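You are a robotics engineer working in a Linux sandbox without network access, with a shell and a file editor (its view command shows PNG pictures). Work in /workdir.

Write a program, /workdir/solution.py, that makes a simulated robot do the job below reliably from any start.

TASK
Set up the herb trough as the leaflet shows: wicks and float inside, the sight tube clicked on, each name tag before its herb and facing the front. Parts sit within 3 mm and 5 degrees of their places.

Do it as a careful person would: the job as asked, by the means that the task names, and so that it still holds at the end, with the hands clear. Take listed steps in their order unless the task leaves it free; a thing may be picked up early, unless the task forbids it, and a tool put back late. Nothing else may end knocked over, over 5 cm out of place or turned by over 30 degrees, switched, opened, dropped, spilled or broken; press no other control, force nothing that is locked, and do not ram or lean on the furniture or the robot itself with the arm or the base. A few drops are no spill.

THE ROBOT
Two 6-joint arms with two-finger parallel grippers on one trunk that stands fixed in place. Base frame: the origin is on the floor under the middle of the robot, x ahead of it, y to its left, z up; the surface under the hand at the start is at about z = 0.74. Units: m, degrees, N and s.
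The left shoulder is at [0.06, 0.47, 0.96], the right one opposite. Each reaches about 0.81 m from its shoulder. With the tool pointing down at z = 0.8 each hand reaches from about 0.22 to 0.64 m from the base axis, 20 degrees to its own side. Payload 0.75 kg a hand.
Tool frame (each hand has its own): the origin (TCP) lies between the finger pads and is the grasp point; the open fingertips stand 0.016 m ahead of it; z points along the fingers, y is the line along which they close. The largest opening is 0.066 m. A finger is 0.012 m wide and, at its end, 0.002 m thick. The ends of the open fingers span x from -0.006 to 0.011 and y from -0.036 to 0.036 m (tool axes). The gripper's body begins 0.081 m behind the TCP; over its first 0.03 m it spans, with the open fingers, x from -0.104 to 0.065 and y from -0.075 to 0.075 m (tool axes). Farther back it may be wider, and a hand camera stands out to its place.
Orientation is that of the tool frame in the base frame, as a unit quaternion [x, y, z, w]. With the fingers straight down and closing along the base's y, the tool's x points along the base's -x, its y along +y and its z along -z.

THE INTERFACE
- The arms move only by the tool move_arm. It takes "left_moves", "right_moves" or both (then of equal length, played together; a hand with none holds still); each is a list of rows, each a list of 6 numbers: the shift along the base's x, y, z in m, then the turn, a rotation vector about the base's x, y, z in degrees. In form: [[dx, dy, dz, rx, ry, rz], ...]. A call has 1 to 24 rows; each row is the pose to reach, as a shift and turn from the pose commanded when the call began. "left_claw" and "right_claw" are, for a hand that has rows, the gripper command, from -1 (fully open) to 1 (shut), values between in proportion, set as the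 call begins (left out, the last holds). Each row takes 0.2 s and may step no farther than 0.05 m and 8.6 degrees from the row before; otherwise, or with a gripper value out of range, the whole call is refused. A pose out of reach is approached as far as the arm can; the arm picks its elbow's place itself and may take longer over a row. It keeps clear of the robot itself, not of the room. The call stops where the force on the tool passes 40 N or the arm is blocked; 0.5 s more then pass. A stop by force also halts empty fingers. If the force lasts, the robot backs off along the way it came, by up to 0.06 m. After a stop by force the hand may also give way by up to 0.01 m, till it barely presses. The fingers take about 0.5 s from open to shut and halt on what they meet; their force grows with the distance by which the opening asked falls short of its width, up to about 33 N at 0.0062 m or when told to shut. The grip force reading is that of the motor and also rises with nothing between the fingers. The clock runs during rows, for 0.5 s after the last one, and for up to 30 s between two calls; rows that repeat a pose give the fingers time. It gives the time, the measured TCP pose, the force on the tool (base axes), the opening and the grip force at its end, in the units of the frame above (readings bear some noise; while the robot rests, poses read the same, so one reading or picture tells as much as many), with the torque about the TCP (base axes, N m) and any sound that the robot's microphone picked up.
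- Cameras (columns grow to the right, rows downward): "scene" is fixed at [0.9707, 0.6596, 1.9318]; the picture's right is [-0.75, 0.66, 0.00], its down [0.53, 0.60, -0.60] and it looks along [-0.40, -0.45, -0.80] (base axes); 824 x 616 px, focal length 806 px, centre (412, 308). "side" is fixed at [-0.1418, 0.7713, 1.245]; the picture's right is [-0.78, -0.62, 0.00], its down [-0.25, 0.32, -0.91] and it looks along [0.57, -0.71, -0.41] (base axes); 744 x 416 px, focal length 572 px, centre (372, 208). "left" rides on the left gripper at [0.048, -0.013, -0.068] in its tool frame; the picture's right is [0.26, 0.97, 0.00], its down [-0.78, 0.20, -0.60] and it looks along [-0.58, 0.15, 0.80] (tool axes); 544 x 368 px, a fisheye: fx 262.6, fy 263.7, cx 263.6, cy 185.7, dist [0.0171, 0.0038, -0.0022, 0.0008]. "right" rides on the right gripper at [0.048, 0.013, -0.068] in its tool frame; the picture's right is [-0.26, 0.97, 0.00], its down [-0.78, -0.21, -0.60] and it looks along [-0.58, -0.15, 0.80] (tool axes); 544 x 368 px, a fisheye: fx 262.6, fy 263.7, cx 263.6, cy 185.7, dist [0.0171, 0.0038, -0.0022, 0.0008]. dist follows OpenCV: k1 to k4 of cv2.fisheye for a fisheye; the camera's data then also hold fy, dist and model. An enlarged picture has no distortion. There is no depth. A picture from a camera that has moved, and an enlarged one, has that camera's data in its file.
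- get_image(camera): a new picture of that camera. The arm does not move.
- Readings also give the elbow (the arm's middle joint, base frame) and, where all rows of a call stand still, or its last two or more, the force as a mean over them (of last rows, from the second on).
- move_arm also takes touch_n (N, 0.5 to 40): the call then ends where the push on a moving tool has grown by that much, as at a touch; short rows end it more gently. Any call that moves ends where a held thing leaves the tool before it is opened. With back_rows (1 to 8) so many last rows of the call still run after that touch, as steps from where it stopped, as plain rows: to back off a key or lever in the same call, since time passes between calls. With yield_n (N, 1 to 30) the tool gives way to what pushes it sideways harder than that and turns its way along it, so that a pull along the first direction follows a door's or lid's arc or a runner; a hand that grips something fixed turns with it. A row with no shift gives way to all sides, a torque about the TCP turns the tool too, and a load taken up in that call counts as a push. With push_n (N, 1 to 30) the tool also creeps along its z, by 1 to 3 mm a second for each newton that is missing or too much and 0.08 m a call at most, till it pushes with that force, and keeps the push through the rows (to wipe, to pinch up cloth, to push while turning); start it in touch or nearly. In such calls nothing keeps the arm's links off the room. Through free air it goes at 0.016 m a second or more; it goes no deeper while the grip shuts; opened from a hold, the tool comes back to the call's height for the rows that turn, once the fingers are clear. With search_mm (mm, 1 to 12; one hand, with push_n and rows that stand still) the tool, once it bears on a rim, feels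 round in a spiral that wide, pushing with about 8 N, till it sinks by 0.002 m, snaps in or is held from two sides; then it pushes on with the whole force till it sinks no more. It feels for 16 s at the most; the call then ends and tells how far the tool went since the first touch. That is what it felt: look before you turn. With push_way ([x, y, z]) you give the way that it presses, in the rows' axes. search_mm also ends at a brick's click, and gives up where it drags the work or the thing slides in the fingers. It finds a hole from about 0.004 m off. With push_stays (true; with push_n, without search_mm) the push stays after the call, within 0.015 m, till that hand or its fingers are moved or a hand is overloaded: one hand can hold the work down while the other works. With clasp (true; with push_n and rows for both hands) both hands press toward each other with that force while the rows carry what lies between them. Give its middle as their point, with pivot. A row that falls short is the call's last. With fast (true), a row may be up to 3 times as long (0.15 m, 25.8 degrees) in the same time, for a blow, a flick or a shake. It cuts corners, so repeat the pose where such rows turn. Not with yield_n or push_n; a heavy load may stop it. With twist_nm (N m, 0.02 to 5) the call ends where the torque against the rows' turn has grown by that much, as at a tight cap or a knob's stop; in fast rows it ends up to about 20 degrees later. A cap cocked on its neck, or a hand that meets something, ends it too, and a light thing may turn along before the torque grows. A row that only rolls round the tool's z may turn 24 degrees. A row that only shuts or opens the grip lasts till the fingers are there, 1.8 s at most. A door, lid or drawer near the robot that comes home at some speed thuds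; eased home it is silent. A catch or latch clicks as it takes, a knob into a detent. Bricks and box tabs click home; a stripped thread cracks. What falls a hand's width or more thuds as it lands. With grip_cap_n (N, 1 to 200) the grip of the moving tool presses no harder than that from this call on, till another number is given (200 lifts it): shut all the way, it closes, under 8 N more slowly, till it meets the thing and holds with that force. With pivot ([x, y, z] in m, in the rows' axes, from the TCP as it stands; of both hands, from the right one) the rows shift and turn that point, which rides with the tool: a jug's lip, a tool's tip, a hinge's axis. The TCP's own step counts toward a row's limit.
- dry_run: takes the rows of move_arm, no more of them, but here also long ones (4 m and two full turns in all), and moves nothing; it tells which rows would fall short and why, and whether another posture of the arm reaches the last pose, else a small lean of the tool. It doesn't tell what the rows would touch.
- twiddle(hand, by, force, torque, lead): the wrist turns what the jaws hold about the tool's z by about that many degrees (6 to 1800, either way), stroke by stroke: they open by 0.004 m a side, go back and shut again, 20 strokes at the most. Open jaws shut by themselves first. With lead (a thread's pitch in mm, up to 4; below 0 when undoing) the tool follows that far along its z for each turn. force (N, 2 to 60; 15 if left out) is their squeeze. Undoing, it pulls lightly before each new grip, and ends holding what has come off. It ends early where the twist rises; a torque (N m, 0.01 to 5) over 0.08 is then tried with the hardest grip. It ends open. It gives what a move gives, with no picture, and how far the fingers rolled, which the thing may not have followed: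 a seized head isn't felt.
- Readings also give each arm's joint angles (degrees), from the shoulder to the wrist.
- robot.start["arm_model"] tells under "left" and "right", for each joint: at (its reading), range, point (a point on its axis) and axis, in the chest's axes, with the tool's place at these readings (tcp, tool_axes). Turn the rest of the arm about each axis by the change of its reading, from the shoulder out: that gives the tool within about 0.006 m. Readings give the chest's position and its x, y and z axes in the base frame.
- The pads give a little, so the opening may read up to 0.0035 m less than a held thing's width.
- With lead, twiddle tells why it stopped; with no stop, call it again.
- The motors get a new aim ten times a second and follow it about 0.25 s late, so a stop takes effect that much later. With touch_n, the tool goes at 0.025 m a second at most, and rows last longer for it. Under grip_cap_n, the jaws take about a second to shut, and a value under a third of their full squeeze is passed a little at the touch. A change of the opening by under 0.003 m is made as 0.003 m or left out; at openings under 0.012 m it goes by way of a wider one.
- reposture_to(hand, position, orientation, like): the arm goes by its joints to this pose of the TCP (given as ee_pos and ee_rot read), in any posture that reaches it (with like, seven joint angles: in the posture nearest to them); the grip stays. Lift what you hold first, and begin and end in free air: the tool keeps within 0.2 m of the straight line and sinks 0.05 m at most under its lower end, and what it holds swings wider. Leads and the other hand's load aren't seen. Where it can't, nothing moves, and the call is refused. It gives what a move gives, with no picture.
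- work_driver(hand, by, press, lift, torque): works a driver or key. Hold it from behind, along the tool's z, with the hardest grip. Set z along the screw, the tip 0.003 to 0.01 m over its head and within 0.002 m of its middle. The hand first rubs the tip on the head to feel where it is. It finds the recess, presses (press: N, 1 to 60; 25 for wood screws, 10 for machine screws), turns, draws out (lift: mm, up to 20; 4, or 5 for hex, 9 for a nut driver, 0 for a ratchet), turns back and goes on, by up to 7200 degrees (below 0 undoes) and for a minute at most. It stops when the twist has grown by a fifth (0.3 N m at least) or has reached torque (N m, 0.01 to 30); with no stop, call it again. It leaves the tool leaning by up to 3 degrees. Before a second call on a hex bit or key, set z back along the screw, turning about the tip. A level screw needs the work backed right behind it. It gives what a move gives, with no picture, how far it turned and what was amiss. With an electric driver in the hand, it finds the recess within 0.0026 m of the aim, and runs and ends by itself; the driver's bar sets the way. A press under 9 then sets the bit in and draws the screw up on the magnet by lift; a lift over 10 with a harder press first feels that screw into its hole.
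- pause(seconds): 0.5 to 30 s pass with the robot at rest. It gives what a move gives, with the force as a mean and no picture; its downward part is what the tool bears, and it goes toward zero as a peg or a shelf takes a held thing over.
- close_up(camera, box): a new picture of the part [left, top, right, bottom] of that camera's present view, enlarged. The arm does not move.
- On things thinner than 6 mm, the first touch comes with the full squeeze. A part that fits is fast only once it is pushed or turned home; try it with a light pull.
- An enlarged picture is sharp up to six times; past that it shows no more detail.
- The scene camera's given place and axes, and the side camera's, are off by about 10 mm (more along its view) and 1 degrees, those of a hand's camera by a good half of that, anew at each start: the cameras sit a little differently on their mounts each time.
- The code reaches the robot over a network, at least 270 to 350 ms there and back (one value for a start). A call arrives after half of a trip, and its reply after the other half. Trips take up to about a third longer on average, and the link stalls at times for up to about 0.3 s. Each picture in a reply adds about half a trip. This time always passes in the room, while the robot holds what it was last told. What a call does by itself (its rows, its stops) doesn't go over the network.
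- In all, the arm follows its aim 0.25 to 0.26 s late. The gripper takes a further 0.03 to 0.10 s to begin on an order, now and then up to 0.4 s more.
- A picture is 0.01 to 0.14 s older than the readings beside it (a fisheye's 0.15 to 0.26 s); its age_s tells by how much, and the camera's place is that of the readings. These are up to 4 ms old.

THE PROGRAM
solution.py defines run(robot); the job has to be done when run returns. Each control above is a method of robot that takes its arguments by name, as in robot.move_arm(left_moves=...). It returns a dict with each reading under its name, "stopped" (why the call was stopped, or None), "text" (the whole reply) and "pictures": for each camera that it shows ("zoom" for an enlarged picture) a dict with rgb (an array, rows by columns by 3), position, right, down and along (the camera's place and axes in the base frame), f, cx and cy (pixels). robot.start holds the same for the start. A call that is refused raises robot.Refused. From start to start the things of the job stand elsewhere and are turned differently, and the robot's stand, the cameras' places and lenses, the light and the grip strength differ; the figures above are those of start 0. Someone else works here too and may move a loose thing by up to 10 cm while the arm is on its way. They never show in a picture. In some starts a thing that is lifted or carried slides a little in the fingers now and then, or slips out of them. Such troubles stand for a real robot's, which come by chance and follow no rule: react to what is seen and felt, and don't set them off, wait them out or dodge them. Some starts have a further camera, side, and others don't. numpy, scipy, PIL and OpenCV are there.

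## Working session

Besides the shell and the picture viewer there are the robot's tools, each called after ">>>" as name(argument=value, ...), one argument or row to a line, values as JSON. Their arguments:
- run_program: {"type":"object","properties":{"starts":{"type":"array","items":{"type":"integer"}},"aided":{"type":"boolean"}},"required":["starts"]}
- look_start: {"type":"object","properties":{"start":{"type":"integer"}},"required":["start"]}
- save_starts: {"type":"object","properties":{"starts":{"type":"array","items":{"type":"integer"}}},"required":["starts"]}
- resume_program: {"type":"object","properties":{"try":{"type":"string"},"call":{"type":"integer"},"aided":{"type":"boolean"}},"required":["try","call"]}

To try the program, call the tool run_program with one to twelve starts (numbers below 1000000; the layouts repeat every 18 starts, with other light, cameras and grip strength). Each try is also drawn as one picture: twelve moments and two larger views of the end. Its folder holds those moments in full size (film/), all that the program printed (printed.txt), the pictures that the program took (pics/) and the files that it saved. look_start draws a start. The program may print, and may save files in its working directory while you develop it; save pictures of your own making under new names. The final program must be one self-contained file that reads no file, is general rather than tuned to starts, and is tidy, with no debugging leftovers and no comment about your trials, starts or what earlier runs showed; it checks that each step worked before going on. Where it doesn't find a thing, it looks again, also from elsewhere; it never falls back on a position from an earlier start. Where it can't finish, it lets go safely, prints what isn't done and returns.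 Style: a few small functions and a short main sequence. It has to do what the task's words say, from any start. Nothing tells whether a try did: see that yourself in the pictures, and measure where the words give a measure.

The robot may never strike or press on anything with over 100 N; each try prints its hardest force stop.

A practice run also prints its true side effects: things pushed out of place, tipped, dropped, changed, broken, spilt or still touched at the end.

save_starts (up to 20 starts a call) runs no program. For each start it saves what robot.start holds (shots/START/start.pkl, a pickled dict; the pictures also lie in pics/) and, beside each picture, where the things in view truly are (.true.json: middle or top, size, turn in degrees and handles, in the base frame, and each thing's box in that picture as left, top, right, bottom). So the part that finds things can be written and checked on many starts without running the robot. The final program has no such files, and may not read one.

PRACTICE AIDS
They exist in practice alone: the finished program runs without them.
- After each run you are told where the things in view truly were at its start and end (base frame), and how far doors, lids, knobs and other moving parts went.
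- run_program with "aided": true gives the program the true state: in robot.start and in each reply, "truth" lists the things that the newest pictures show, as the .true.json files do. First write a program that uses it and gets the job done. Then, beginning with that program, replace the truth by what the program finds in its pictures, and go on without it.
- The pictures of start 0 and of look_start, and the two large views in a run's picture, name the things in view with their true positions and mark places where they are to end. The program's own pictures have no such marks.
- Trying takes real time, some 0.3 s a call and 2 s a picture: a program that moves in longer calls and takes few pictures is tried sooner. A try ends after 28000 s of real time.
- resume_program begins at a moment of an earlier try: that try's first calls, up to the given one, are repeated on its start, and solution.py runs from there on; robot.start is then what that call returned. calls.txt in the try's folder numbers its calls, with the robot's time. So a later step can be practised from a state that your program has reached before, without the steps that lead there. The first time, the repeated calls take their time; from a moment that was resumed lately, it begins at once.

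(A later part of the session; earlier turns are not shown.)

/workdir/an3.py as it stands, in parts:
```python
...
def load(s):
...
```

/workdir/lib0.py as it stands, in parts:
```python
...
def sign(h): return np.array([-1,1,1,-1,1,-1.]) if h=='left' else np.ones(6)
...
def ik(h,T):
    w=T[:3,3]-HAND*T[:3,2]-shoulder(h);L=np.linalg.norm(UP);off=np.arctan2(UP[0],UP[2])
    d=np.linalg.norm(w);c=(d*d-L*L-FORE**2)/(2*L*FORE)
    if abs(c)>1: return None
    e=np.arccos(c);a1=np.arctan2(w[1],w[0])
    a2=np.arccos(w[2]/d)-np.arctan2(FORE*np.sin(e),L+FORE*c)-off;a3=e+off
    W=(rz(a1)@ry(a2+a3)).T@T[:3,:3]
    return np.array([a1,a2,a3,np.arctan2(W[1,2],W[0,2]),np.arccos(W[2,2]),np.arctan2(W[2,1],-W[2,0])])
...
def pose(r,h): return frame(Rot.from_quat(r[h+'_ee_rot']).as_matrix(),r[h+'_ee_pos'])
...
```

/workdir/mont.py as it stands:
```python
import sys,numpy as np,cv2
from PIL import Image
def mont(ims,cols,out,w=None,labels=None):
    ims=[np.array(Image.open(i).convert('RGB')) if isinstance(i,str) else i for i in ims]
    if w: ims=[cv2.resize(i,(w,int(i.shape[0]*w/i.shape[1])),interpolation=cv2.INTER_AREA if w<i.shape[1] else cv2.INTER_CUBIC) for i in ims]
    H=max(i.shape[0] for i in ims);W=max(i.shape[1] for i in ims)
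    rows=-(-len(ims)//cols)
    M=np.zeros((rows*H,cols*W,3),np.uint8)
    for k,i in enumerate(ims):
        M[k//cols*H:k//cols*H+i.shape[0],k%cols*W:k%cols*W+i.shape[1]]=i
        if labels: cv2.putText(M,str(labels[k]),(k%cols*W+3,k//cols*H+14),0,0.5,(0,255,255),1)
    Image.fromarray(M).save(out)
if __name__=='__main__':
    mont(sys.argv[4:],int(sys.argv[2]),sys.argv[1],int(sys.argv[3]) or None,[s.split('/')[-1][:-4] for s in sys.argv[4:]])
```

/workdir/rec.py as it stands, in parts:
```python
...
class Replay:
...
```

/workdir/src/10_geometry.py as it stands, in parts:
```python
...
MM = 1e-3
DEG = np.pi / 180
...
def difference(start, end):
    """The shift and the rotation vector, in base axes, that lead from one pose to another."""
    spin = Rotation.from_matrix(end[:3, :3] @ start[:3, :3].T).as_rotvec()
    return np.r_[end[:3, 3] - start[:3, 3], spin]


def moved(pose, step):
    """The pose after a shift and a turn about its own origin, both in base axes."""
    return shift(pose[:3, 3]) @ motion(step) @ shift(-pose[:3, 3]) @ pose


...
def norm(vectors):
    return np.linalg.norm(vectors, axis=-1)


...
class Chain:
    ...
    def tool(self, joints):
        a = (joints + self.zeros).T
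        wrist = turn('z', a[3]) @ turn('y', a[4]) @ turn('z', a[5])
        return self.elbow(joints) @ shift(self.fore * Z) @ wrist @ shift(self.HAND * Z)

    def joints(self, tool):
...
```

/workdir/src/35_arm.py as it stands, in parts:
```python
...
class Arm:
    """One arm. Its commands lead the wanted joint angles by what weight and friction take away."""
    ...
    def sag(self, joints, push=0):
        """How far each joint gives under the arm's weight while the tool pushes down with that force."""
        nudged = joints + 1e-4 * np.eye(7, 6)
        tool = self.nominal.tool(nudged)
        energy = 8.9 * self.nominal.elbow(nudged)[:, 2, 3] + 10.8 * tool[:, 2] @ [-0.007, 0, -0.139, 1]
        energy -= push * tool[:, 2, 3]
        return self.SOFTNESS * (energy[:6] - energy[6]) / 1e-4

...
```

>>> run_program(
  starts=[0,1,2,3,4,5,6,7,8],
  aided=true,
)

```text
start 0: the program ran to its end; ended at 149 s after 88 calls; force stops 0; side effects: none; picture: runs/006_start0/film.png
truly, at the start (base frame, m): herb trough middle [0.494, -0.009, 0.777], turned -87.0 degrees; trough deck middle [0.455, 0.355, 0.768], turned 0.0 degrees; basil pot middle [0.492, -0.382, 0.806], turned -18.0 degrees; basil name tag middle [0.564, -0.259, 0.769], turned -89.0 degrees; wick stick middle [0.382, -0.031, 0.761], turned 120.0 degrees; chives pot middle [0.312, -0.474, 0.797], turned -28.0 degrees; chives name tag middle [0.459, -0.261, 0.769], turned -89.0 degrees; wick stick middle [0.556, 0.482, 0.761], turned 31.0 degrees; sage pot middle [0.405, -0.267, 0.806], turned 90.0 degrees; sage name tag middle [0.354, -0.262, 0.769], turned -89.0 degrees; wick stick middle [0.556, 0.179, 0.77], turned 42.0 degrees; gauge float middle [0.509, 0.214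, 0.793], turned -15.0 degrees; sight tube middle [0.575, 0.225, 0.774], turned 90.0 degrees; herb pot board middle [0.46, -0.321, 0.752], turned -89.0 degrees; trough deck board middle [0.455, 0.3, 0.752], turned -90.0 degrees
truly, at the end (base frame, m): herb trough middle [0.494, -0.009, 0.777], turned -87.0 degrees; trough deck middle [0.455, 0.355, 0.768], turned 0.0 degrees; basil pot middle [0.492, -0.382, 0.806], turned -18.0 degrees; basil name tag middle [0.564, -0.259, 0.769], turned -89.0 degrees; wick stick middle [0.382, -0.031, 0.761], turned 120.0 degrees; chives pot middle [0.312, -0.474, 0.797], turned -28.0 degrees; chives name tag middle [0.459, -0.261, 0.769], turned -89.0 degrees; wick stick middle [0.556, 0.482, 0.761], turned 31.0 degrees; sage pot middle [0.405, -0.267, 0.806], turned 90.0 degrees; sage name tag middle [0.354, -0.262, 0.769], turned -89.0 degrees; wick stick middle [0.556, 0.179, 0.77], turned 42.0 degrees; gauge float middle [0.509, 0.214, 0.793], turned -15.0 degrees; sight tube middle [0.575, 0.225, 0.774], turned 90.0 degrees; red sock middle [0.458, 0.526, 0.759], its own corners (two of the hem, then the upper outer ends) [[0.534, 0.537, 0.747], [0.431, 0.544, 0.741], [0.449, 0.513, 0.741], [0.446, 0.466, 0.743]], the middle of its top edge [0.483, 0.539, 0.797], 34% lying open; herb pot board middle [0.46, -0.321, 0.752], turned -89.0 degrees; trough deck board middle [0.455, 0.3, 0.752], turned -90.0 degrees
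left [0.15 0.27 0.35 0.14 0.28 0.23] 5 [-0.1 -0.3 -0.4] [-0.6  0.4 -2.2] 0 [-0.   0.2  0.6] [-0.6  0.5  0.1] 
right [0.2  0.24 0.31 0.17 0.36 0.25] 4 [-0.  -0.1  0.4] [ 0.7 -0.9 -1.5] 7 [-0.5 -0.1  0.2] [0.2 0.5 0.3]

start 1: the program ran to its end; ended at 147 s after 86 calls; force stops 0; side effects: none; picture: runs/006_start1/film.png
truly, at the start (base frame, m): herb trough middle [0.443, -0.023, 0.777], turned -88.0 degrees; trough deck middle [0.423, 0.386, 0.768], turned 7.0 degrees; basil pot middle [0.484, -0.477, 0.797], turned 83.0 degrees; basil name tag middle [0.51, -0.26, 0.769], turned -90.0 degrees; wick stick middle [0.346, 0.103, 0.761], turned 147.0 degrees; chives pot middle [0.324, -0.124, 0.797], turned -17.0 degrees; chives name tag middle [0.405, -0.26, 0.769], turned -90.0 degrees; wick stick middle [0.355, 0.166, 0.746], turned -7.0 degrees; sage pot middle [0.371, -0.485, 0.797], turned -162.0 degrees; sage name tag middle [0.3, -0.26, 0.769], turned -90.0 degrees; wick stick middle [0.308, 0.279, 0.77], turned 18.0 degrees; gauge float middle [0.468, 0.239, 0.793], turned 91.0 degrees; sight tube middle [0.547, 0.233, 0.774], turned 145.0 degrees; herb pot board middle [0.405, -0.32, 0.752], turned -90.0 degrees; serviette middle [0.663, -0.339, 0.76], its own corners [[0.592, -0.375, 0.751], [0.619, -0.269, 0.758], [0.621, -0.286, 0.757], [0.737, -0.435, 0.741]], 25% lying open; trough deck board middle [0.417, 0.313, 0.752], turned -89.0 degrees
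truly, at the end (base frame, m): herb trough middle [0.443, -0.023, 0.777], turned -88.0 degrees; trough deck middle [0.423, 0.386, 0.768], turned 7.0 degrees; basil pot middle [0.484, -0.477, 0.797], turned 83.0 degrees; basil name tag middle [0.51, -0.26, 0.769], turned -90.0 degrees; wick stick middle [0.346, 0.103, 0.761], turned 147.0 degrees; chives pot middle [0.324, -0.124, 0.797], turned -17.0 degrees; chives name tag middle [0.405, -0.26, 0.769], turned -90.0 degrees; wick stick middle [0.355, 0.166, 0.746], turned -7.0 degrees; sage pot middle [0.371, -0.485, 0.797], turned -162.0 degrees; sage name tag middle [0.3, -0.26, 0.769], turned -90.0 degrees; wick stick middle [0.308, 0.279, 0.77], turned 18.0 degrees; gauge float middle [0.468, 0.239, 0.793], turned 91.0 degrees; sight tube middle [0.547, 0.233, 0.774], turned 145.0 degrees; red sock middle [0.408, 0.525, 0.759], its own corners (two of the hem, then the upper outer ends) [[0.485, 0.537, 0.747], [0.381, 0.544, 0.741], [0.399, 0.512, 0.741], [0.396, 0.466, 0.743]], the middle of its top edge [0.433, 0.539, 0.797], 34% lying open; herb pot board middle [0.405, -0.32, 0.752], turned -90.0 degrees; trough deck board middle [0.417, 0.313, 0.752], turned -89.0 degrees
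left [0.19 0.23 0.34 0.17 0.26 0.21] 2 [ 0.1 -0.2 -0.5] [-0.1  0.6  0. ] 2 [-0.1 -0.4  0.2] [-1.   0.3  0.1] 
right [0.15 0.26 0.27 0.16 0.33 0.33] 4 [ 0.1 -0.1  1.2] [0.2 0.4 0.6] 6 [0.2 0.1 0.3] [ 0.  -0.4  0.5]

start 2: the program ran to its end; ended at 151 s after 87 calls; force stops 0; side effects: none; picture: runs/006_start2/film.png
truly, at the start (base frame, m): herb trough middle [0.516, -0.024, 0.777], turned -89.0 degrees; trough deck middle [0.522, 0.347, 0.768], turned -3.0 degrees; basil pot middle [0.61, -0.421, 0.806], turned -41.0 degrees; basil name tag middle [0.61, -0.26, 0.769], turned -90.0 degrees; wick stick middle [0.329, 0.294, 0.746], turned -99.0 degrees; chives pot middle [0.362, -0.378, 0.806], turned -100.0 degrees; chives name tag middle [0.505, -0.26, 0.769], turned -90.0 degrees; wick stick middle [0.415, -0.028, 0.761], turned 9.0 degrees; sage pot middle [0.527, -0.53, 0.797], turned -86.0 degrees; sage name tag middle [0.4, -0.26, 0.769], turned -90.0 degrees; wick stick middle [0.341, 0.035, 0.761], turned 108.0 degrees; gauge float middle [0.582, 0.196, 0.793], turned -39.0 degrees; sight tube middle [0.636, 0.212, 0.774], turned 87.0 degrees; herb pot board middle [0.505, -0.32, 0.752], turned -90.0 degrees; trough deck board middle [0.519, 0.293, 0.752], turned -93.0 degrees
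truly, at the end (base frame, m): herb trough middle [0.516, -0.024, 0.777], turned -89.0 degrees; trough deck middle [0.522, 0.347, 0.768], turned -3.0 degrees; basil pot middle [0.61, -0.421, 0.806], turned -41.0 degrees; basil name tag middle [0.61, -0.26, 0.769], turned -90.0 degrees; wick stick middle [0.329, 0.294, 0.746], turned -99.0 degrees; chives pot middle [0.362, -0.378, 0.806], turned -100.0 degrees; chives name tag middle [0.505, -0.26, 0.769], turned -90.0 degrees; wick stick middle [0.415, -0.028, 0.761], turned 9.0 degrees; sage pot middle [0.527, -0.53, 0.797], turned -86.0 degrees; sage name tag middle [0.4, -0.26, 0.769], turned -90.0 degrees; wick stick middle [0.341, 0.035, 0.761], turned 108.0 degrees; gauge float middle [0.582, 0.196, 0.793], turned -39.0 degrees; sight tube middle [0.636, 0.212, 0.774], turned 87.0 degrees; herb pot board middle [0.505, -0.32, 0.752], turned -90.0 degrees; red sock middle [0.508, 0.526, 0.759], its own corners (two of the hem, then the upper outer ends) [[0.584, 0.537, 0.747], [0.481, 0.544, 0.741], [0.499, 0.513, 0.741], [0.496, 0.466, 0.743]], the middle of its top edge [0.533, 0.539, 0.797], 34% lying open; trough deck board middle [0.519, 0.293, 0.752], turned -93.0 degrees
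left [0.11 0.33 0.51 0.2  0.42 0.26] 1 [ 0.1  0.4 -0.4] [-0.  -0.3  1. ] 4 [-0.2  0.3 -0.3] [ 0.4 -0.2 -1.4] 
right [0.14 0.42 0.59 0.33 0.41 0.41] 4 [-0.2  0.   0.6] [-0.1  0.   0.8] 6 [ 0.2 -0.4  0.4] [-0.6 -0.7 -0.3]

start 3: the program ran to its end; ended at 160 s after 92 calls; force stops 0; side effects: none; picture: runs/006_start3/film.png
truly, at the start (base frame, m): herb trough middle [0.437, -0.016, 0.777], turned -92.0 degrees; trough deck middle [0.413, 0.368, 0.768], turned 4.0 degrees; basil pot middle [0.548, -0.483, 0.797], turned -158.0 degrees; basil name tag middle [0.513, -0.262, 0.769], turned -88.0 degrees; wick stick middle [0.24, 0.077, 0.761], turned -113.0 degrees; chives pot middle [0.293, -0.01, 0.797], turned -57.0 degrees; chives name tag middle [0.408, -0.265, 0.769], turned -88.0 degrees; wick stick middle [0.346, 0.151, 0.761], turned -4.0 degrees; sage pot middle [0.29, -0.406, 0.806], turned 160.0 degrees; sage name tag middle [0.303, -0.268, 0.769], turned -88.0 degrees; wick stick middle [0.583, 0.283, 0.77], turned -93.0 degrees; gauge float middle [0.465, 0.254, 0.793], turned -141.0 degrees; sight tube middle [0.542, 0.246, 0.774], turned 94.0 degrees; herb pot board middle [0.41, -0.325, 0.752], turned -88.0 degrees; trough deck board middle [0.417, 0.313, 0.752], turned -86.0 degrees; herb trough leaflet middle [0.715, -0.03, 0.873], turned -89.0 degrees
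truly, at the end (base frame, m): herb trough middle [0.437, -0.016, 0.777], turned -92.0 degrees; trough deck middle [0.413, 0.368, 0.768], turned 4.0 degrees; basil pot middle [0.548, -0.483, 0.797], turned -158.0 degrees; basil name tag middle [0.513, -0.262, 0.769], turned -88.0 degrees; wick stick middle [0.24, 0.077, 0.761], turned -113.0 degrees; chives pot middle [0.293, -0.01, 0.797], turned -57.0 degrees; chives name tag middle [0.408, -0.265, 0.769], turned -88.0 degrees; wick stick middle [0.346, 0.151, 0.761], turned -4.0 degrees; sage pot middle [0.29, -0.406, 0.806], turned 160.0 degrees; sage name tag middle [0.303, -0.268, 0.769], turned -88.0 degrees; wick stick middle [0.583, 0.283, 0.77], turned -93.0 degrees; gauge float middle [0.465, 0.254, 0.793], turned -141.0 degrees; sight tube middle [0.542, 0.246, 0.774], turned 94.0 degrees; herb pot board middle [0.41, -0.325, 0.752], turned -88.0 degrees; red sock middle [0.408, 0.526, 0.759], its own corners (two of the hem, then the upper outer ends) [[0.484, 0.537, 0.747], [0.381, 0.544, 0.741], [0.399, 0.513, 0.741], [0.396, 0.466, 0.743]], the middle of its top edge [0.433, 0.539, 0.797], 34% lying open; trough deck board middle [0.417, 0.313, 0.752], turned -86.0 degrees
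left [0.13 0.35 0.51 0.16 0.35 0.25] 2 [0.3 0.3 0.2] [ 1.  -0.5  1.9] 5 [-0.1  0.  -0. ] [ 0.6 -0.3 -0.7] 
right [0.18 0.29 0.38 0.19 0.2  0.24] 7 [ 0.8 -0.1 -0.3] [-0.9 -0.3 -2.3] 6 [ 0.2  0.3 -0.6] [-1.  -0.9  0.1]

start 4: the program ran to its end; ended at 154 s after 91 calls; force stops 0; side effects: none; picture: runs/006_start4/film.png
truly, at the start (base frame, m): herb trough middle [0.499, -0.056, 0.777], turned -88.0 degrees; trough deck middle [0.475, 0.309, 0.768], turned -2.0 degrees; basil pot middle [0.401, -0.332, 0.806], turned 101.0 degrees; basil name tag middle [0.555, -0.311, 0.769], turned -86.0 degrees; wick stick middle [0.306, -0.021, 0.761], turned 164.0 degrees; chives pot middle [0.574, -0.41, 0.806], turned -65.0 degrees; chives name tag middle [0.45, -0.319, 0.769], turned -86.0 degrees; wick stick middle [0.37, -0.045, 0.761], turned 109.0 degrees; sage pot middle [0.467, -0.485, 0.806], turned 3.0 degrees; sage name tag middle [0.346, -0.327, 0.769], turned -86.0 degrees; wick stick middle [0.372, 0.166, 0.77], turned 160.0 degrees; gauge float middle [0.516, 0.164, 0.793], turned -163.0 degrees; sight tube middle [0.589, 0.174, 0.774], turned 88.0 degrees; herb pot board middle [0.455, -0.379, 0.752], turned -86.0 degrees; trough deck board middle [0.472, 0.254, 0.752], turned -92.0 degrees
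truly, at the end (base frame, m): herb trough middle [0.499, -0.056, 0.777], turned -88.0 degrees; trough deck middle [0.475, 0.309, 0.768], turned -2.0 degrees; basil pot middle [0.401, -0.332, 0.806], turned 101.0 degrees; basil name tag middle [0.555, -0.311, 0.769], turned -86.0 degrees; wick stick middle [0.306, -0.021, 0.761], turned 164.0 degrees; chives pot middle [0.574, -0.41, 0.806], turned -65.0 degrees; chives name tag middle [0.45, -0.319, 0.769], turned -86.0 degrees; wick stick middle [0.37, -0.045, 0.761], turned 109.0 degrees; sage pot middle [0.467, -0.485, 0.806], turned 3.0 degrees; sage name tag middle [0.346, -0.327, 0.769], turned -86.0 degrees; wick stick middle [0.372, 0.166, 0.77], turned 160.0 degrees; gauge float middle [0.516, 0.164, 0.793], turned -163.0 degrees; sight tube middle [0.589, 0.174, 0.774], turned 88.0 degrees; red sock middle [0.458, 0.475, 0.759], its own corners (two of the hem, then the upper outer ends) [[0.535, 0.487, 0.747], [0.431, 0.494, 0.741], [0.449, 0.462, 0.741], [0.446, 0.416, 0.743]], the middle of its top edge [0.483, 0.489, 0.797], 34% lying open; herb pot board middle [0.455, -0.379, 0.752], turned -86.0 degrees; trough deck board middle [0.472, 0.254, 0.752], turned -92.0 degrees
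left [0.17 0.36 0.43 0.32 0.26 0.33] 5 [ 0.2  0.2 -0.1] [ 0.5 -0.6  1.3] 7 [-0.7  0.5  0.1] [-1.2  1.1  1.5] 
right [0.15 0.23 0.39 0.18 0.28 0.23] 4 [-0.   0.2  0.3] [ 0.6 -0.8  0.7] 3 [ 0.2 -0.3  0.4] [-0.9 -0.1  0.3]

start 5: the program ran to its end; ended at 156 s after 91 calls; force stops 0; side effects: none; picture: runs/006_start5/film.png
truly, at the start (base frame, m): herb trough middle [0.54, -0.004, 0.777], turned -87.0 degrees; trough deck middle [0.483, 0.358, 0.768], turned 1.0 degrees; basil pot middle [0.696, -0.068, 0.769], turned -18.0 degrees; basil name tag middle [0.611, -0.255, 0.769], turned -86.0 degrees; wick stick middle [0.35, 0.074, 0.761], turned -71.0 degrees; chives pot middle [0.385, -0.098, 0.797], turned -85.0 degrees; chives name tag middle [0.506, -0.262, 0.769], turned -86.0 degrees; wick stick middle [0.506, 0.192, 0.77], turned 66.0 degrees; sage pot middle [0.661, -0.568, 0.769], turned -173.0 degrees; sage name tag middle [0.401, -0.269, 0.769], turned -86.0 degrees; wick stick middle [0.373, 0.142, 0.761], turned 145.0 degrees; gauge float middle [0.534, 0.229, 0.793], turned 91.0 degrees; sight tube middle [0.604, 0.23, 0.774], turned 91.0 degrees; trough deck board middle [0.483, 0.303, 0.752], turned -89.0 degrees; herb pot board middle [0.51, -0.322, 0.752], turned -86.0 degrees
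truly, at the end (base frame, m): herb trough middle [0.54, -0.004, 0.777], turned -87.0 degrees; trough deck middle [0.483, 0.358, 0.768], turned 1.0 degrees; basil pot middle [0.696, -0.068, 0.769], turned -18.0 degrees; basil name tag middle [0.611, -0.255, 0.769], turned -86.0 degrees; wick stick middle [0.35, 0.074, 0.761], turned -71.0 degrees; chives pot middle [0.385, -0.098, 0.797], turned -85.0 degrees; chives name tag middle [0.506, -0.262, 0.769], turned -86.0 degrees; wick stick middle [0.506, 0.192, 0.77], turned 66.0 degrees; sage pot middle [0.661, -0.568, 0.769], turned -173.0 degrees; sage name tag middle [0.401, -0.269, 0.769], turned -86.0 degrees; wick stick middle [0.373, 0.142, 0.761], turned 145.0 degrees; gauge float middle [0.534, 0.229, 0.793], turned 91.0 degrees; sight tube middle [0.604, 0.23, 0.774], turned 91.0 degrees; trough deck board middle [0.483, 0.303, 0.752], turned -89.0 degrees; red sock middle [0.508, 0.525, 0.759], its own corners (two of the hem, then the upper outer ends) [[0.585, 0.537, 0.747], [0.481, 0.544, 0.741], [0.499, 0.512, 0.741], [0.496, 0.466, 0.743]], the middle of its top edge [0.533, 0.539, 0.797], 34% lying open; herb pot board middle [0.51, -0.322, 0.752], turned -86.0 degrees
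left [0.19 0.34 0.52 0.23 0.32 0.35] 6 [ 0.3 -0.2  0.6] [ 0.5  0.1 -2.5] 4 [0.2 0.3 1. ] [-1.1  0.4 -0.2] 
right [0.18 0.28 0.37 0.27 0.37 0.34] 2 [-0.4 -0.3 -0.6] [1.4 0.7 2.9] 7 [ 0.6 -0.1 -0.2] [2.2 1.1 1.3]

start 6: the program ran to its end; ended at 155 s after 93 calls; force stops 0; side effects: none; picture: runs/006_start6/film.png
truly, at the start (base frame, m): herb trough middle [0.493, -0.026, 0.777], turned -88.0 degrees; trough deck middle [0.467, 0.361, 0.768], turned 0.0 degrees; basil pot middle [0.613, -0.165, 0.797], turned -18.0 degrees; basil name tag middle [0.555, -0.262, 0.769], turned -89.0 degrees; wick stick middle [0.556, 0.264, 0.77], turned 95.0 degrees; chives pot middle [0.511, -0.445, 0.806], turned 10.0 degrees; chives name tag middle [0.45, -0.263, 0.769], turned -89.0 degrees; wick stick middle [0.614, 0.07, 0.761], turned 25.0 degrees; sage pot middle [0.368, -0.424, 0.806], turned 34.0 degrees; sage name tag middle [0.345, -0.265, 0.769], turned -89.0 degrees; wick stick middle [0.638, 0.121, 0.761], turned -103.0 degrees; gauge float middle [0.516, 0.231, 0.793], turned 90.0 degrees; sight tube middle [0.586, 0.23, 0.774], turned 90.0 degrees; herb pot board middle [0.451, -0.323, 0.752], turned -89.0 degrees; trough deck board middle [0.467, 0.306, 0.752], turned -90.0 degrees
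truly, at the end (base frame, m): herb trough middle [0.493, -0.026, 0.777], turned -88.0 degrees; trough deck middle [0.467, 0.361, 0.768], turned 0.0 degrees; basil pot middle [0.613, -0.165, 0.797], turned -18.0 degrees; basil name tag middle [0.555, -0.262, 0.769], turned -89.0 degrees; wick stick middle [0.556, 0.264, 0.77], turned 95.0 degrees; chives pot middle [0.511, -0.445, 0.806], turned 10.0 degrees; chives name tag middle [0.45, -0.263, 0.769], turned -89.0 degrees; wick stick middle [0.614, 0.07, 0.761], turned 25.0 degrees; sage pot middle [0.368, -0.424, 0.806], turned 34.0 degrees; sage name tag middle [0.345, -0.265, 0.769], turned -89.0 degrees; wick stick middle [0.638, 0.121, 0.761], turned -103.0 degrees; gauge float middle [0.516, 0.231, 0.793], turned 90.0 degrees; sight tube middle [0.586, 0.23, 0.774], turned 90.0 degrees; herb pot board middle [0.451, -0.323, 0.752], turned -89.0 degrees; red sock middle [0.458, 0.525, 0.759], its own corners (two of the hem, then the upper outer ends) [[0.535, 0.537, 0.747], [0.431, 0.544, 0.741], [0.449, 0.512, 0.741], [0.446, 0.466, 0.743]], the middle of its top edge [0.483, 0.539, 0.797], 34% lying open; trough deck board middle [0.467, 0.306, 0.752], turned -90.0 degrees
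left [0.15 0.29 0.48 0.36 0.29 0.43] 0 [0.2 0.  0.2] [-0.3 -0.3  0.4] 7 [ 0.1  0.7 -0.3] [-0.3 -0.5  1.2] 
right [0.14 0.3  0.34 0.27 0.21 0.45] 7 [-0.3 -0.1  0.6] [-1.2 -1.4  1.3] 7 [-0.4 -0.2  0.7] [ 0.2 -0.1  0.9]

start 7: the program ran to its end; ended at 149 s after 87 calls; force stops 0; side effects: none; picture: runs/006_start7/film.png
truly, at the start (base frame, m): herb trough middle [0.487, -0.061, 0.777], turned -89.0 degrees; trough deck middle [0.474, 0.307, 0.768], turned 168.0 degrees; basil pot middle [0.582, -0.495, 0.806], turned 59.0 degrees; basil name tag middle [0.565, -0.314, 0.769], turned -95.0 degrees; wick stick middle [0.293, -0.114, 0.761], turned -29.0 degrees; chives pot middle [0.445, -0.621, 0.769], turned 172.0 degrees; chives name tag middle [0.461, -0.305, 0.769], turned -95.0 degrees; wick stick middle [0.381, -0.108, 0.761], turned 31.0 degrees; sage pot middle [0.309, -0.468, 0.806], turned -9.0 degrees; sage name tag middle [0.356, -0.297, 0.769], turned -95.0 degrees; wick stick middle [0.363, 0.028, 0.761], turned 53.0 degrees; gauge float middle [0.513, 0.165, 0.793], turned 64.0 degrees; sight tube middle [0.558, 0.172, 0.774], turned 53.0 degrees; herb pot board middle [0.456, -0.365, 0.752], turned -95.0 degrees; trough deck board middle [0.451, 0.242, 0.752], turned -93.0 degrees; serviette middle [0.713, -0.389, 0.76], its own corners [[0.642, -0.425, 0.751], [0.669, -0.319, 0.758], [0.671, -0.336, 0.757], [0.787, -0.485, 0.741]], 25% lying open
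truly, at the end (base frame, m): herb trough middle [0.487, -0.061, 0.777], turned -89.0 degrees; trough deck middle [0.474, 0.307, 0.768], turned 168.0 degrees; basil pot middle [0.582, -0.495, 0.806], turned 59.0 degrees; basil name tag middle [0.565, -0.314, 0.769], turned -95.0 degrees; wick stick middle [0.293, -0.114, 0.761], turned -29.0 degrees; chives pot middle [0.445, -0.621, 0.769], turned 172.0 degrees; chives name tag middle [0.461, -0.305, 0.769], turned -95.0 degrees; wick stick middle [0.381, -0.108, 0.761], turned 31.0 degrees; sage pot middle [0.309, -0.468, 0.806], turned -9.0 degrees; sage name tag middle [0.356, -0.297, 0.769], turned -95.0 degrees; wick stick middle [0.363, 0.028, 0.761], turned 53.0 degrees; gauge float middle [0.513, 0.165, 0.793], turned 64.0 degrees; sight tube middle [0.558, 0.172, 0.774], turned 53.0 degrees; red sock middle [0.458, 0.475, 0.759], its own corners (two of the hem, then the upper outer ends) [[0.535, 0.487, 0.747], [0.431, 0.494, 0.741], [0.449, 0.462, 0.741], [0.446, 0.416, 0.743]], the middle of its top edge [0.483, 0.489, 0.797], 34% lying open; herb pot board middle [0.456, -0.365, 0.752], turned -95.0 degrees; trough deck board middle [0.451, 0.242, 0.752], turned -93.0 degrees
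left [0.12 0.23 0.33 0.25 0.23 0.31] 3 [ 0.4 -0.1  0.7] [-1.7  0.3  0.2] 7 [-0.3 -0.6 -0.9] [-0.6  0.6  1. ] 
right [0.14 0.28 0.29 0.2  0.18 0.21] 3 [-0.3 -0.1  0.8] [ 0.9  1.1 -0.2] 2 [-0.   0.3  0.8] [ 0.4  0.4 -0.6]

start 8: the program ran to its end; ended at 154 s after 92 calls; force stops 0; side effects: none; picture: runs/006_start8/film.png
truly, at the start (base frame, m): herb trough middle [0.444, -0.053, 0.777], turned -90.0 degrees; trough deck middle [0.405, 0.305, 0.768], turned 0.0 degrees; basil pot middle [0.481, -0.474, 0.806], turned 0.0 degrees; basil name tag middle [0.508, -0.326, 0.769], turned -94.0 degrees; wick stick middle [0.289, -0.089, 0.761], turned -27.0 degrees; chives pot middle [0.347, -0.356, 0.806], turned -93.0 degrees; chives name tag middle [0.403, -0.318, 0.769], turned -94.0 degrees; wick stick middle [0.57, 0.061, 0.761], turned 111.0 degrees; sage pot middle [0.305, -0.545, 0.797], turned 74.0 degrees; sage name tag middle [0.299, -0.311, 0.769], turned -94.0 degrees; wick stick middle [0.304, -0.045, 0.761], turned 25.0 degrees; gauge float middle [0.455, 0.175, 0.793], turned 90.0 degrees; sight tube middle [0.512, 0.183, 0.774], turned -85.0 degrees; herb pot board middle [0.399, -0.378, 0.752], turned -94.0 degrees; trough deck board middle [0.405, 0.25, 0.752], turned -90.0 degrees; herb trough leaflet middle [0.705, -0.045, 0.873], turned -90.0 degrees
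truly, at the end (base frame, m): herb trough middle [0.444, -0.053, 0.777], turned -90.0 degrees; trough deck middle [0.405, 0.305, 0.768], turned 0.0 degrees; basil pot middle [0.481, -0.474, 0.806], turned 0.0 degrees; basil name tag middle [0.508, -0.326, 0.769], turned -94.0 degrees; wick stick middle [0.289, -0.089, 0.761], turned -27.0 degrees; chives pot middle [0.347, -0.356, 0.806], turned -93.0 degrees; chives name tag middle [0.403, -0.318, 0.769], turned -94.0 degrees; wick stick middle [0.57, 0.061, 0.761], turned 111.0 degrees; sage pot middle [0.305, -0.545, 0.797], turned 74.0 degrees; sage name tag middle [0.299, -0.311, 0.769], turned -94.0 degrees; wick stick middle [0.304, -0.045, 0.761], turned 25.0 degrees; gauge float middle [0.455, 0.175, 0.793], turned 90.0 degrees; sight tube middle [0.512, 0.183, 0.774], turned -85.0 degrees; red sock middle [0.408, 0.475, 0.759], its own corners (two of the hem, then the upper outer ends) [[0.485, 0.487, 0.747], [0.381, 0.494, 0.741], [0.399, 0.462, 0.741], [0.396, 0.416, 0.743]], the middle of its top edge [0.433, 0.489, 0.797], 34% lying open; herb pot board middle [0.399, -0.378, 0.752], turned -94.0 degrees; trough deck board middle [0.405, 0.25, 0.752], turned -90.0 degrees
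left [0.17 0.38 0.5  0.33 0.42 0.36] 7 [ 0.3 -0.2  0.9] [-0.4 -1.5  0.3] 5 [-0.3  0.3  0.1] [ 1.5 -1.   1.2] 
right [0.2  0.28 0.24 0.29 0.21 0.41] 5 [-0.4 -0.   0.7] [-1.4 -1.  -2.4] 3 [ 0.3 -0.4 -0.2] [0.7 0.7 2.6]
```

```bash
cd /workdir; cat > t_servo.py <<'E'
from off import *
from rec import *
for s in (0,3):
    R=Replay(f'runs/006_start{s}');a=Arm(R,'left');C=a.command;q0=a.joints;c0=a.nominal.joints(C)
    for name,k,r in R.L[1:]:
        if 'left_moves' not in k: continue
        st=np.array(k['left_moves'][-1]);C=moved(C,st*[1,1,1,DEG,DEG,DEG]);a.reading=r;q=a.joints;c=a.nominal.joints(C)
        way=np.sign(q-q0);e=difference(C,a.nominal.tool(q+a.sag(q)+way*a.FRICTION))/[MM,MM,MM,DEG,DEG,DEG]
        if norm(st[:3])>.03: print('%2d'%len(k['left_moves']),(st[:3]/MM).round(),e.round(1))
        else: print('   dc',((c-c0)/DEG),'dq',(q-q0)/DEG,'lag',(c-q-a.sag(q))/DEG)
        q0=q;c0=c
E
python3 t_servo.py
```

```text
12 [-64. 323. -20.] [-0.2 -1.  -0.1 -0.2 -0.1 -0.3]
   dc [  9.53   5.38  -3.47  -5.77   9.25 -10.76] dq [  9.57   4.55  -2.21  -5.53   8.8  -10.3 ] lag [ 0.22  0.34 -0.9  -0.15  0.42 -0.43]
 7 [131. -21.   5.] [-0.2  1.  -2.4  0.1  0.3 -0.2]
 7 [147.  23.  -5.] [-0.8  0.1 -1.5 -0.1 -0.3 -0.2]
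 9 [-114.  -82.  -50.] [-0.1  0.1 -2.1 -0.1  0.3 -0.1]
 6 [135. -63.  41.] [ 1.2  0.9 -1.6 -0.1 -0.3 -0. ]
 9 [-174.  -57.  -40.] [-0.1 -2.1 -2.6  0.   0.  -0.3]
12 [-128.   -1.   63.] [ 0.7 -1.1 -1.8 -0.3  0.2 -0.3]
 7 [  -1. -181.  -27.] [-2.   0.1 -1.9 -0.2  0.  -0.3]
14 [111. -16. -55.] [ 0.8 -0.  -0.7 -0.1 -0.1 -0.1]
16 [61. 38. 61.] [ 0.4  0.5 -1.2 -0.  -0.2 -0.2]
 9 [113.  -0. -27.] [ 0.2  0.4  1.1 -0.3 -0.3 -0.4]
 7 [-4. 72. 45.] [ 1.   1.7 -5.1  0.2  0.2 -0.1]
23 [-30. 130. -64.] [ 0.4 -0.3 -3.5  0.1  0.3 -0.5]
13 [  2. 100. -13.] [-0.2 -0.2 -2.6 -0.  -0.1 -0.1]
11 [ -20. -315.   30.] [-1.   0.4 -0.6 -0.2 -0.3 -0.6]
 4 [ -1.   4. -59.] [-0.7 -1.9 -0.1 -0.1 -0.5 -0.7]
   dc [ 0.02 -1.81  0.03 -0.05  0.3  -0.26] dq [ 0.04  0.    0.05 -0.39  0.45  0.09] lag [-0.04 -1.14  0.18  0.54  0.39 -1.3 ]
   dc [-0.02 -0.23 -0.36  0.06 -0.27 -0.33] dq [-0.02 -0.47  0.04  0.84 -0.2  -1.43] lag [-0.03 -0.91 -0.21 -0.24  0.33 -0.19]
   dc [ 0.    1.81 -0.34 -0.28 -0.13  0.94] dq [ 0.01  0.29 -0.18 -0.38 -0.14  0.85] lag [-0.04  0.61 -0.36 -0.13  0.34 -0.1 ]
   dc [ 0.   -0.76 -0.19  0.01  0.65  0.07] dq [-0.04 -0.03 -0.17  0.12  0.98 -0.05] lag [ 0.   -0.11 -0.39 -0.24  0.01  0.02]
   dc [-0.04 -0.03 -0.17  0.18 -0.31 -0.24] dq [-0.02 -0.06  0.07  0.16 -0.61 -0.16] lag [-0.02 -0.08 -0.63 -0.22  0.31 -0.06]
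 5 [ -2.   2. -33.] [ 1.7  1.4  1.1 -0.1 -0.4 -0.2]
 9 [-101.  253.   74.] [ 0.2 -1.6 -3.4  0.1 -0.2 -0.1]
 4 [  2.   0. -61.] [-0.9 -0.5 -2.   0.1 -0.4 -0.5]
   dc [-0.33  1.67  1.96  0.1  -3.68 -0.24] dq [ 0.    1.91  1.59 -0.05 -3.39  0.02] lag [ 0.1   0.51  0.24 -0.02  0.36 -0.08]
 7 [-122.  102.  125.] [-0.3 -1.7 -0.5 -0.1 -0.3 -0.3]
13 [-69. 352.   5.] [-0.5 -0.6 -2.6 -0.1 -0.3 -0.2]
   dc [  9.59   5.38  -3.49  -5.9    9.48 -10.76] dq [ 9.9   4.58 -2.47 -5.94  9.4  -9.69] lag [ 0.05  0.49 -1.27  0.19  0.72 -0.82]
 7 [132. -22.   5.] [-0.1 -0.2 -4.1 -0.1  0.1 -0.3]
 7 [147.  23.  -5.] [-0.3 -1.6 -1.5 -0.1  0.  -0.1]
 9 [-112.  -82.  -51.] [ 2.   0.4 -3.3 -0.4  0.   0. ]
 6 [131. -64.  42.] [-1.5  1.2 -1.4 -0.2 -0.1 -0.4]
 9 [-171.  -57.  -40.] [ 1.4  0.6 -3.2 -0.1  0.1 -0.3]
12 [-130.   -3.   63.] [ 0.7  0.5 -1.8 -0.1  0.1  0.1]
 7 [  -2. -181.  -29.] [-0.3  0.7 -2.4 -0.2  0.1 -0.3]
14 [113. -15. -54.] [ 0.2 -0.7 -1.7  0.1 -0.2 -0.4]
16 [59. 36. 62.] [ 1.1  0.4 -2.  -0.3  0.2 -0.2]
 9 [115.   2. -28.] [ 1.   1.1  1.5 -0.1 -0.3  0.1]
 7 [-5. 71. 40.] [ 0.6 -0.6 -4.2  0.2  0.4 -0.1]
23 [-30. 128. -58.] [ 1.1  1.1 -3.5 -0.1  0.1 -0.3]
13 [  3. 103. -15.] [ 0.1  0.  -2.1  0.2  0.1 -0.3]
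11 [ -24. -316.   25.] [-2.4 -1.1 -1.5 -0.1 -0.1 -0.5]
 4 [  3.   5. -55.] [-1.5 -1.4  0.6 -0.2 -0.3 -0.8]
   dc [ 0.1  -0.87 -1.31  0.06  0.46 -0.47] dq [ 0.11 -0.09 -0.46  0.07  0.28 -0.42] lag [ 0.27  0.08 -0.81  0.23  0.61 -0.62]
   dc [-0.12  0.86  1.14 -0.04 -0.27  0.11] dq [-0.    0.23 -0.1   0.02  0.33 -0.28] lag [ 0.15  0.72  0.43  0.17  0.01 -0.23]
   dc [-0.08  1.29  1.69 -0.09 -2.67 -0.05] dq [ 0.02  1.43  1.65 -0.28 -2.61  0.14] lag [ 0.05  0.58  0.46  0.35 -0.05 -0.43]
 9 [-102.  253.   75.] [ 0.  -0.6 -2.2 -0.  -0.2 -0.6]
 4 [  2.  -3. -60.] [ 1.   0.6 -3.6 -0.2  0.2  0.1]
   dc [-0.2  -1.44  0.11  0.1   0.35  0.08] dq [-0.1  -0.24  0.09  0.23  0.24 -0.31] lag [-0.23 -1.    0.3   0.06  0.57 -0.22]
   dc [-0.08 -0.22  0.04 -0.15 -0.29  0.23] dq [ 0.03 -0.29  0.02 -0.02  0.01  0.16] lag [-0.34 -0.93  0.32 -0.06  0.27 -0.16]
   dc [ 0.33  0.65 -0.6  -0.31 -0.06  0.29] dq [-0.01 -0.03  0.05 -0.4  -0.03  0.16] lag [-0.01 -0.25 -0.33  0.03  0.24 -0.03]
   dc [-0.01 -0.03  0.05  0.18 -0.12  0.13] dq [-0.03 -0.05  0.02  0.02 -0.34  0.53] lag [ 0.02 -0.23 -0.31  0.19  0.46 -0.43]
   dc [-0.03 -0.05  0.02  0.1   0.33 -0.61] dq [ 0.03  0.01  0.02  0.07  0.11 -0.35] lag [-0.04 -0.29 -0.31  0.21  0.68 -0.7 ]
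   dc [ 0.03  2.34  2.51 -0.12 -3.85  0.2 ] dq [ 0.05  1.65  1.78 -0.1  -3.22 -0.12] lag [-0.06  0.4   0.41  0.2   0.05 -0.38]
 7 [-122.  102.  122.] [-0.9  1.2 -0.8 -0.2 -0.3 -0.2]
```

```bash
cd /workdir; python3 - <<'E'
from lib0 import *
np.set_printoptions(precision=2,suppress=True,linewidth=220)
Ls=[pickle.load(open(f'runs/003_start{s}/log.pkl','rb')) for s in (0,3)];h='right'
for i in range(2,len(Ls[0])):
    dl,dr,n,ho=Ls[0][i][0]
    if not dr.any() or 109<=i<149: print(i,dr[3:],*[np.degrees(ik(h,pose(L[i][1],h))-ik(h,pose(L[i-1][1],h))) for L in Ls])
E
```

```text
2 [0. 0. 0.] [-0.01  0.02  0.08 -0.   -0.09 -0.13] [-0.12  0.13  0.03  0.15 -0.1  -0.39]
3 [0. 0. 0.] [-0.01 -0.01  0.07 -0.   -0.06 -0.01] [ 0.05  0.02  0.04 -0.11 -0.01  0.19]
4 [0. 0. 0.] [-0.01 -0.01  0.06 -0.   -0.04 -0.01] [-0.01 -0.01  0.06 -0.   -0.04 -0.01]
109 [0.  0.5 0. ] [-0.1   0.08 -0.07  0.19  0.78 -0.15] [-0.3   0.05 -0.09  0.63  0.04 -0.24]
110 [0.  0.5 0. ] [-0.01 -0.01 -0.   -0.    0.02 -0.01] [ 0.06 -0.01  0.02 -0.09  0.39 -0.15]
111 [0.  0.5 0. ] [-0.1   0.41 -0.34  0.29  0.68 -0.29] [-0.04  0.24 -0.27  0.13  0.35 -0.08]
112 [0.  0.5 0. ] [-0.23  0.12 -0.18  0.48  0.37 -0.47] [-0.18  0.24 -0.27  0.47  0.59  0.05]
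113 [0.  0.5 0. ] [-0.08  0.44 -0.6   0.03  0.88  0.15] [-0.07  0.31 -0.35  0.05  0.51 -0.31]
114 [0.  0.5 0. ] [-0.04  0.11 -0.24  0.04  0.24 -0.05] [-0.02  0.43 -0.67  0.03  0.97 -0.01]
115 [ 0.  -0.5  0. ] [ 0.01  0.08 -0.19 -0.04  0.    0.03] [-0.02  0.08 -0.13  0.1   0.01 -0.16]
116 [ 0.  -0.5  0. ] [-0.06  0.05 -0.06  0.09 -0.39 -0.09] [-0.07  0.05 -0.06 -0.07 -0.82  0.06]
117 [ 0.  -0.5  0. ] [-0.04 -0.01  0.05 -0.1  -0.62 -0.02] [ 0.05 -0.09  0.14 -0.28 -0.44 -0.  ]
118 [ 0.  -0.5  0. ] [-0.    0.02  0.42 -0.19 -0.62 -0.07] [ 0.03 -0.17  0.69 -0.16 -0.95  0.06]
119 [ 0.  -0.5  0. ] [ 0.09 -0.2   0.45 -0.49 -0.56  0.33] [-0.04 -0.36  0.35 -0.05 -0.45  0.31]
120 [ 0.  -0.5  0. ] [-0.02 -0.01  0.08 -0.   -0.06 -0.02] [ 0.01 -0.28  0.38 -0.21 -0.63  0.07]
121 [ 0.  -0.5  0. ] [ 0.14 -0.54  0.74 -0.33 -1.05  0.35] [ 0.02 -0.31  0.23 -0.21 -0.46 -0.04]
122 [ 0.  -0.5  0. ] [ 0.   -0.45  0.42 -0.15 -0.66  0.27] [ 0.03 -0.32  0.47 -0.21 -0.69  0.2 ]
123 [ 0.  -0.5  0. ] [-0.01 -0.02  0.04 -0.   -0.03 -0.01] [ 0.02 -0.04  0.08  0.   -0.03  0.02]
124 [ 0.  -0.5  0. ] [ 0.2  -0.56  0.68 -0.24 -1.02  0.38] [-0.03 -0.31  0.43 -0.3  -0.86  0.29]
125 [0.  0.5 0. ] [ 0.06 -0.03  0.05 -0.09  0.38 -0.03] [ 0.06 -0.06  0.12  0.11  0.52  0.02]
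126 [0.  0.5 0. ] [-0.08  0.02 -0.09  0.06  0.53 -0.21] [ 0.06 -0.02  0.06 -0.05  0.48  0.07]
127 [0.  0.5 0. ] [ 0.01 -0.02 -0.14  0.02  0.53  0.  ] [ 0.01  0.01 -0.06  0.    0.04  0.01]
128 [0.  0.5 0. ] [ 0.02  0.1  -0.43  0.51  0.63  0.11] [-0.05 -0.   -0.19  0.59  0.71 -0.22]
129 [0.  0.  0.5] [ 0.06 -0.04  0.01 -0.11  0.07 -0.25] [-0.01  0.2  -0.27  0.08  0.29 -0.49]
130 [0.  0.  0.5] [ 0.01 -0.02  0.01 -0.01  0.01 -0.68] [ 0.1   0.06 -0.09 -0.16 -0.03 -0.66]
131 [0.  0.  0.5] [-0.06  0.12 -0.18  0.22 -0.02 -0.57] [-0.02  0.01 -0.03  0.1  -0.02 -0.5 ]
132 [0.  0.  0.5] [ 0.03  0.01 -0.08 -0.08  0.21 -0.53] [-0.04  0.05 -0.02 -0.2  -0.2  -0.45]
133 [0.  0.  0.5] [-0.    0.1  -0.03  0.1  -0.11 -0.83] [-0.   -0.03  0.01  0.12  0.35 -0.49]
134 [0.  0.  0.5] [ 0.   -0.05  0.08  0.07 -0.18 -0.47] [-0.01 -0.01 -0.01  0.11 -0.02 -0.39]
135 [ 0.   0.  -0.5] [-0.   -0.02 -0.03 -0.26  0.02  0.41] [-0.01  0.01 -0.05 -0.    0.04 -0.01]
136 [ 0.   0.  -0.5] [-0.02  0.01 -0.01  0.    0.    0.09] [ 0.05 -0.03 -0.   -0.34 -0.21  0.49]
137 [ 0.   0.  -0.5] [-0.02  0.06 -0.1   0.05  0.14  0.65] [-0.02 -0.01  0.01  0.12 -0.04  0.41]
138 [ 0.   0.  -0.5] [ 0.06  0.   -0.02 -0.11  0.06  0.21] [-0.01  0.01 -0.03  0.05  0.13  0.67]
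139 [ 0.   0.  -0.5] [-0.   -0.02  0.02  0.01 -0.    1.03] [-0.03  0.05 -0.04  0.16  0.06  0.49]
140 [ 0.   0.  -0.5] [-0.01  0.01 -0.03  0.    0.02  0.34] [ 0.05  0.04 -0.06 -0.04 -0.09  0.18]
141 [ 0.   0.  -0.5] [-0.06 -0.02  0.05  0.12 -0.07  0.6 ] [-0.03 -0.08  0.07 -0.1   0.06  0.69]
142 [ 0.   0.  -0.5] [ 0.01  0.02 -0.04  0.    0.03  0.12] [-0.01  0.07 -0.1   0.11 -0.02  0.08]
143 [ 0.   0.  -0.5] [-0.01  0.02 -0.02  0.01  0.    0.68] [ 0.01 -0.01  0.01 -0.14 -0.07  0.97]
144 [ 0.   0.  -0.5] [-0.   -0.    0.    0.01 -0.    0.68] [-0.01 -0.02  0.03  0.05  0.1   0.32]
145 [0.  0.  0.5] [-0.01  0.02 -0.02 -0.    0.01 -0.01] [ 0.   -0.01 -0.01 -0.    0.02  0.  ]
146 [0.  0.  0.5] [-0.02  0.07 -0.09  0.04  0.13 -0.6 ] [ 0.01  0.04 -0.05  0.06 -0.13 -0.24]
147 [0.  0.  0.5] [ 0.08 -0.02  0.03 -0.16 -0.07 -0.45] [-0.01 -0.03  0.02  0.04  0.12 -0.36]
148 [0.  0.  0.5] [ 0.01  0.02 -0.03 -0.    0.01 -0.22] [-0.03  0.02 -0.03  0.06 -0.14 -0.85]
150 [0. 0. 0.] [-0.02  0.06 -0.06 -0.    0.   -0.02] [ 0.03  0.1  -0.11 -0.34  0.1   0.01]
156 [0. 0. 0.] [-0.   -0.07  0.11 -0.02 -0.16  0.11] [-0.   -0.03  0.07  0.   -0.03 -0.01]
162 [0. 0. 0.] [-0.12 -0.04  0.07  0.12 -0.06 -0.17] [ 0.02 -0.11  0.18 -0.03 -0.18 -0.08]
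168 [0. 0. 0.] [ 0.    0.24 -0.3   0.03  0.18  0.02] [ 0.   -0.04  0.04 -0.03 -0.11  0.01]
174 [0. 0. 0.] [-0.02 -0.09  0.11  0.11 -0.07 -0.16] [-0.03 -0.11  0.16  0.06 -0.21 -0.27]
180 [0. 0. 0.] [ 0.   -0.02  0.   -0.12  0.05  0.17] [ 0.01 -0.05  0.08  0.   -0.04  0.01]
186 [0. 0. 0.] [ 0.02  0.08 -0.09 -0.22  0.1   0.1 ] [ 0.01 -0.03 -0.   -0.05 -0.07  0.02]
192 [0. 0. 0.] [-0.02  0.04 -0.01  0.04  0.08 -0.03] [-0.03 -0.01  0.05  0.04  0.06 -0.04]
```

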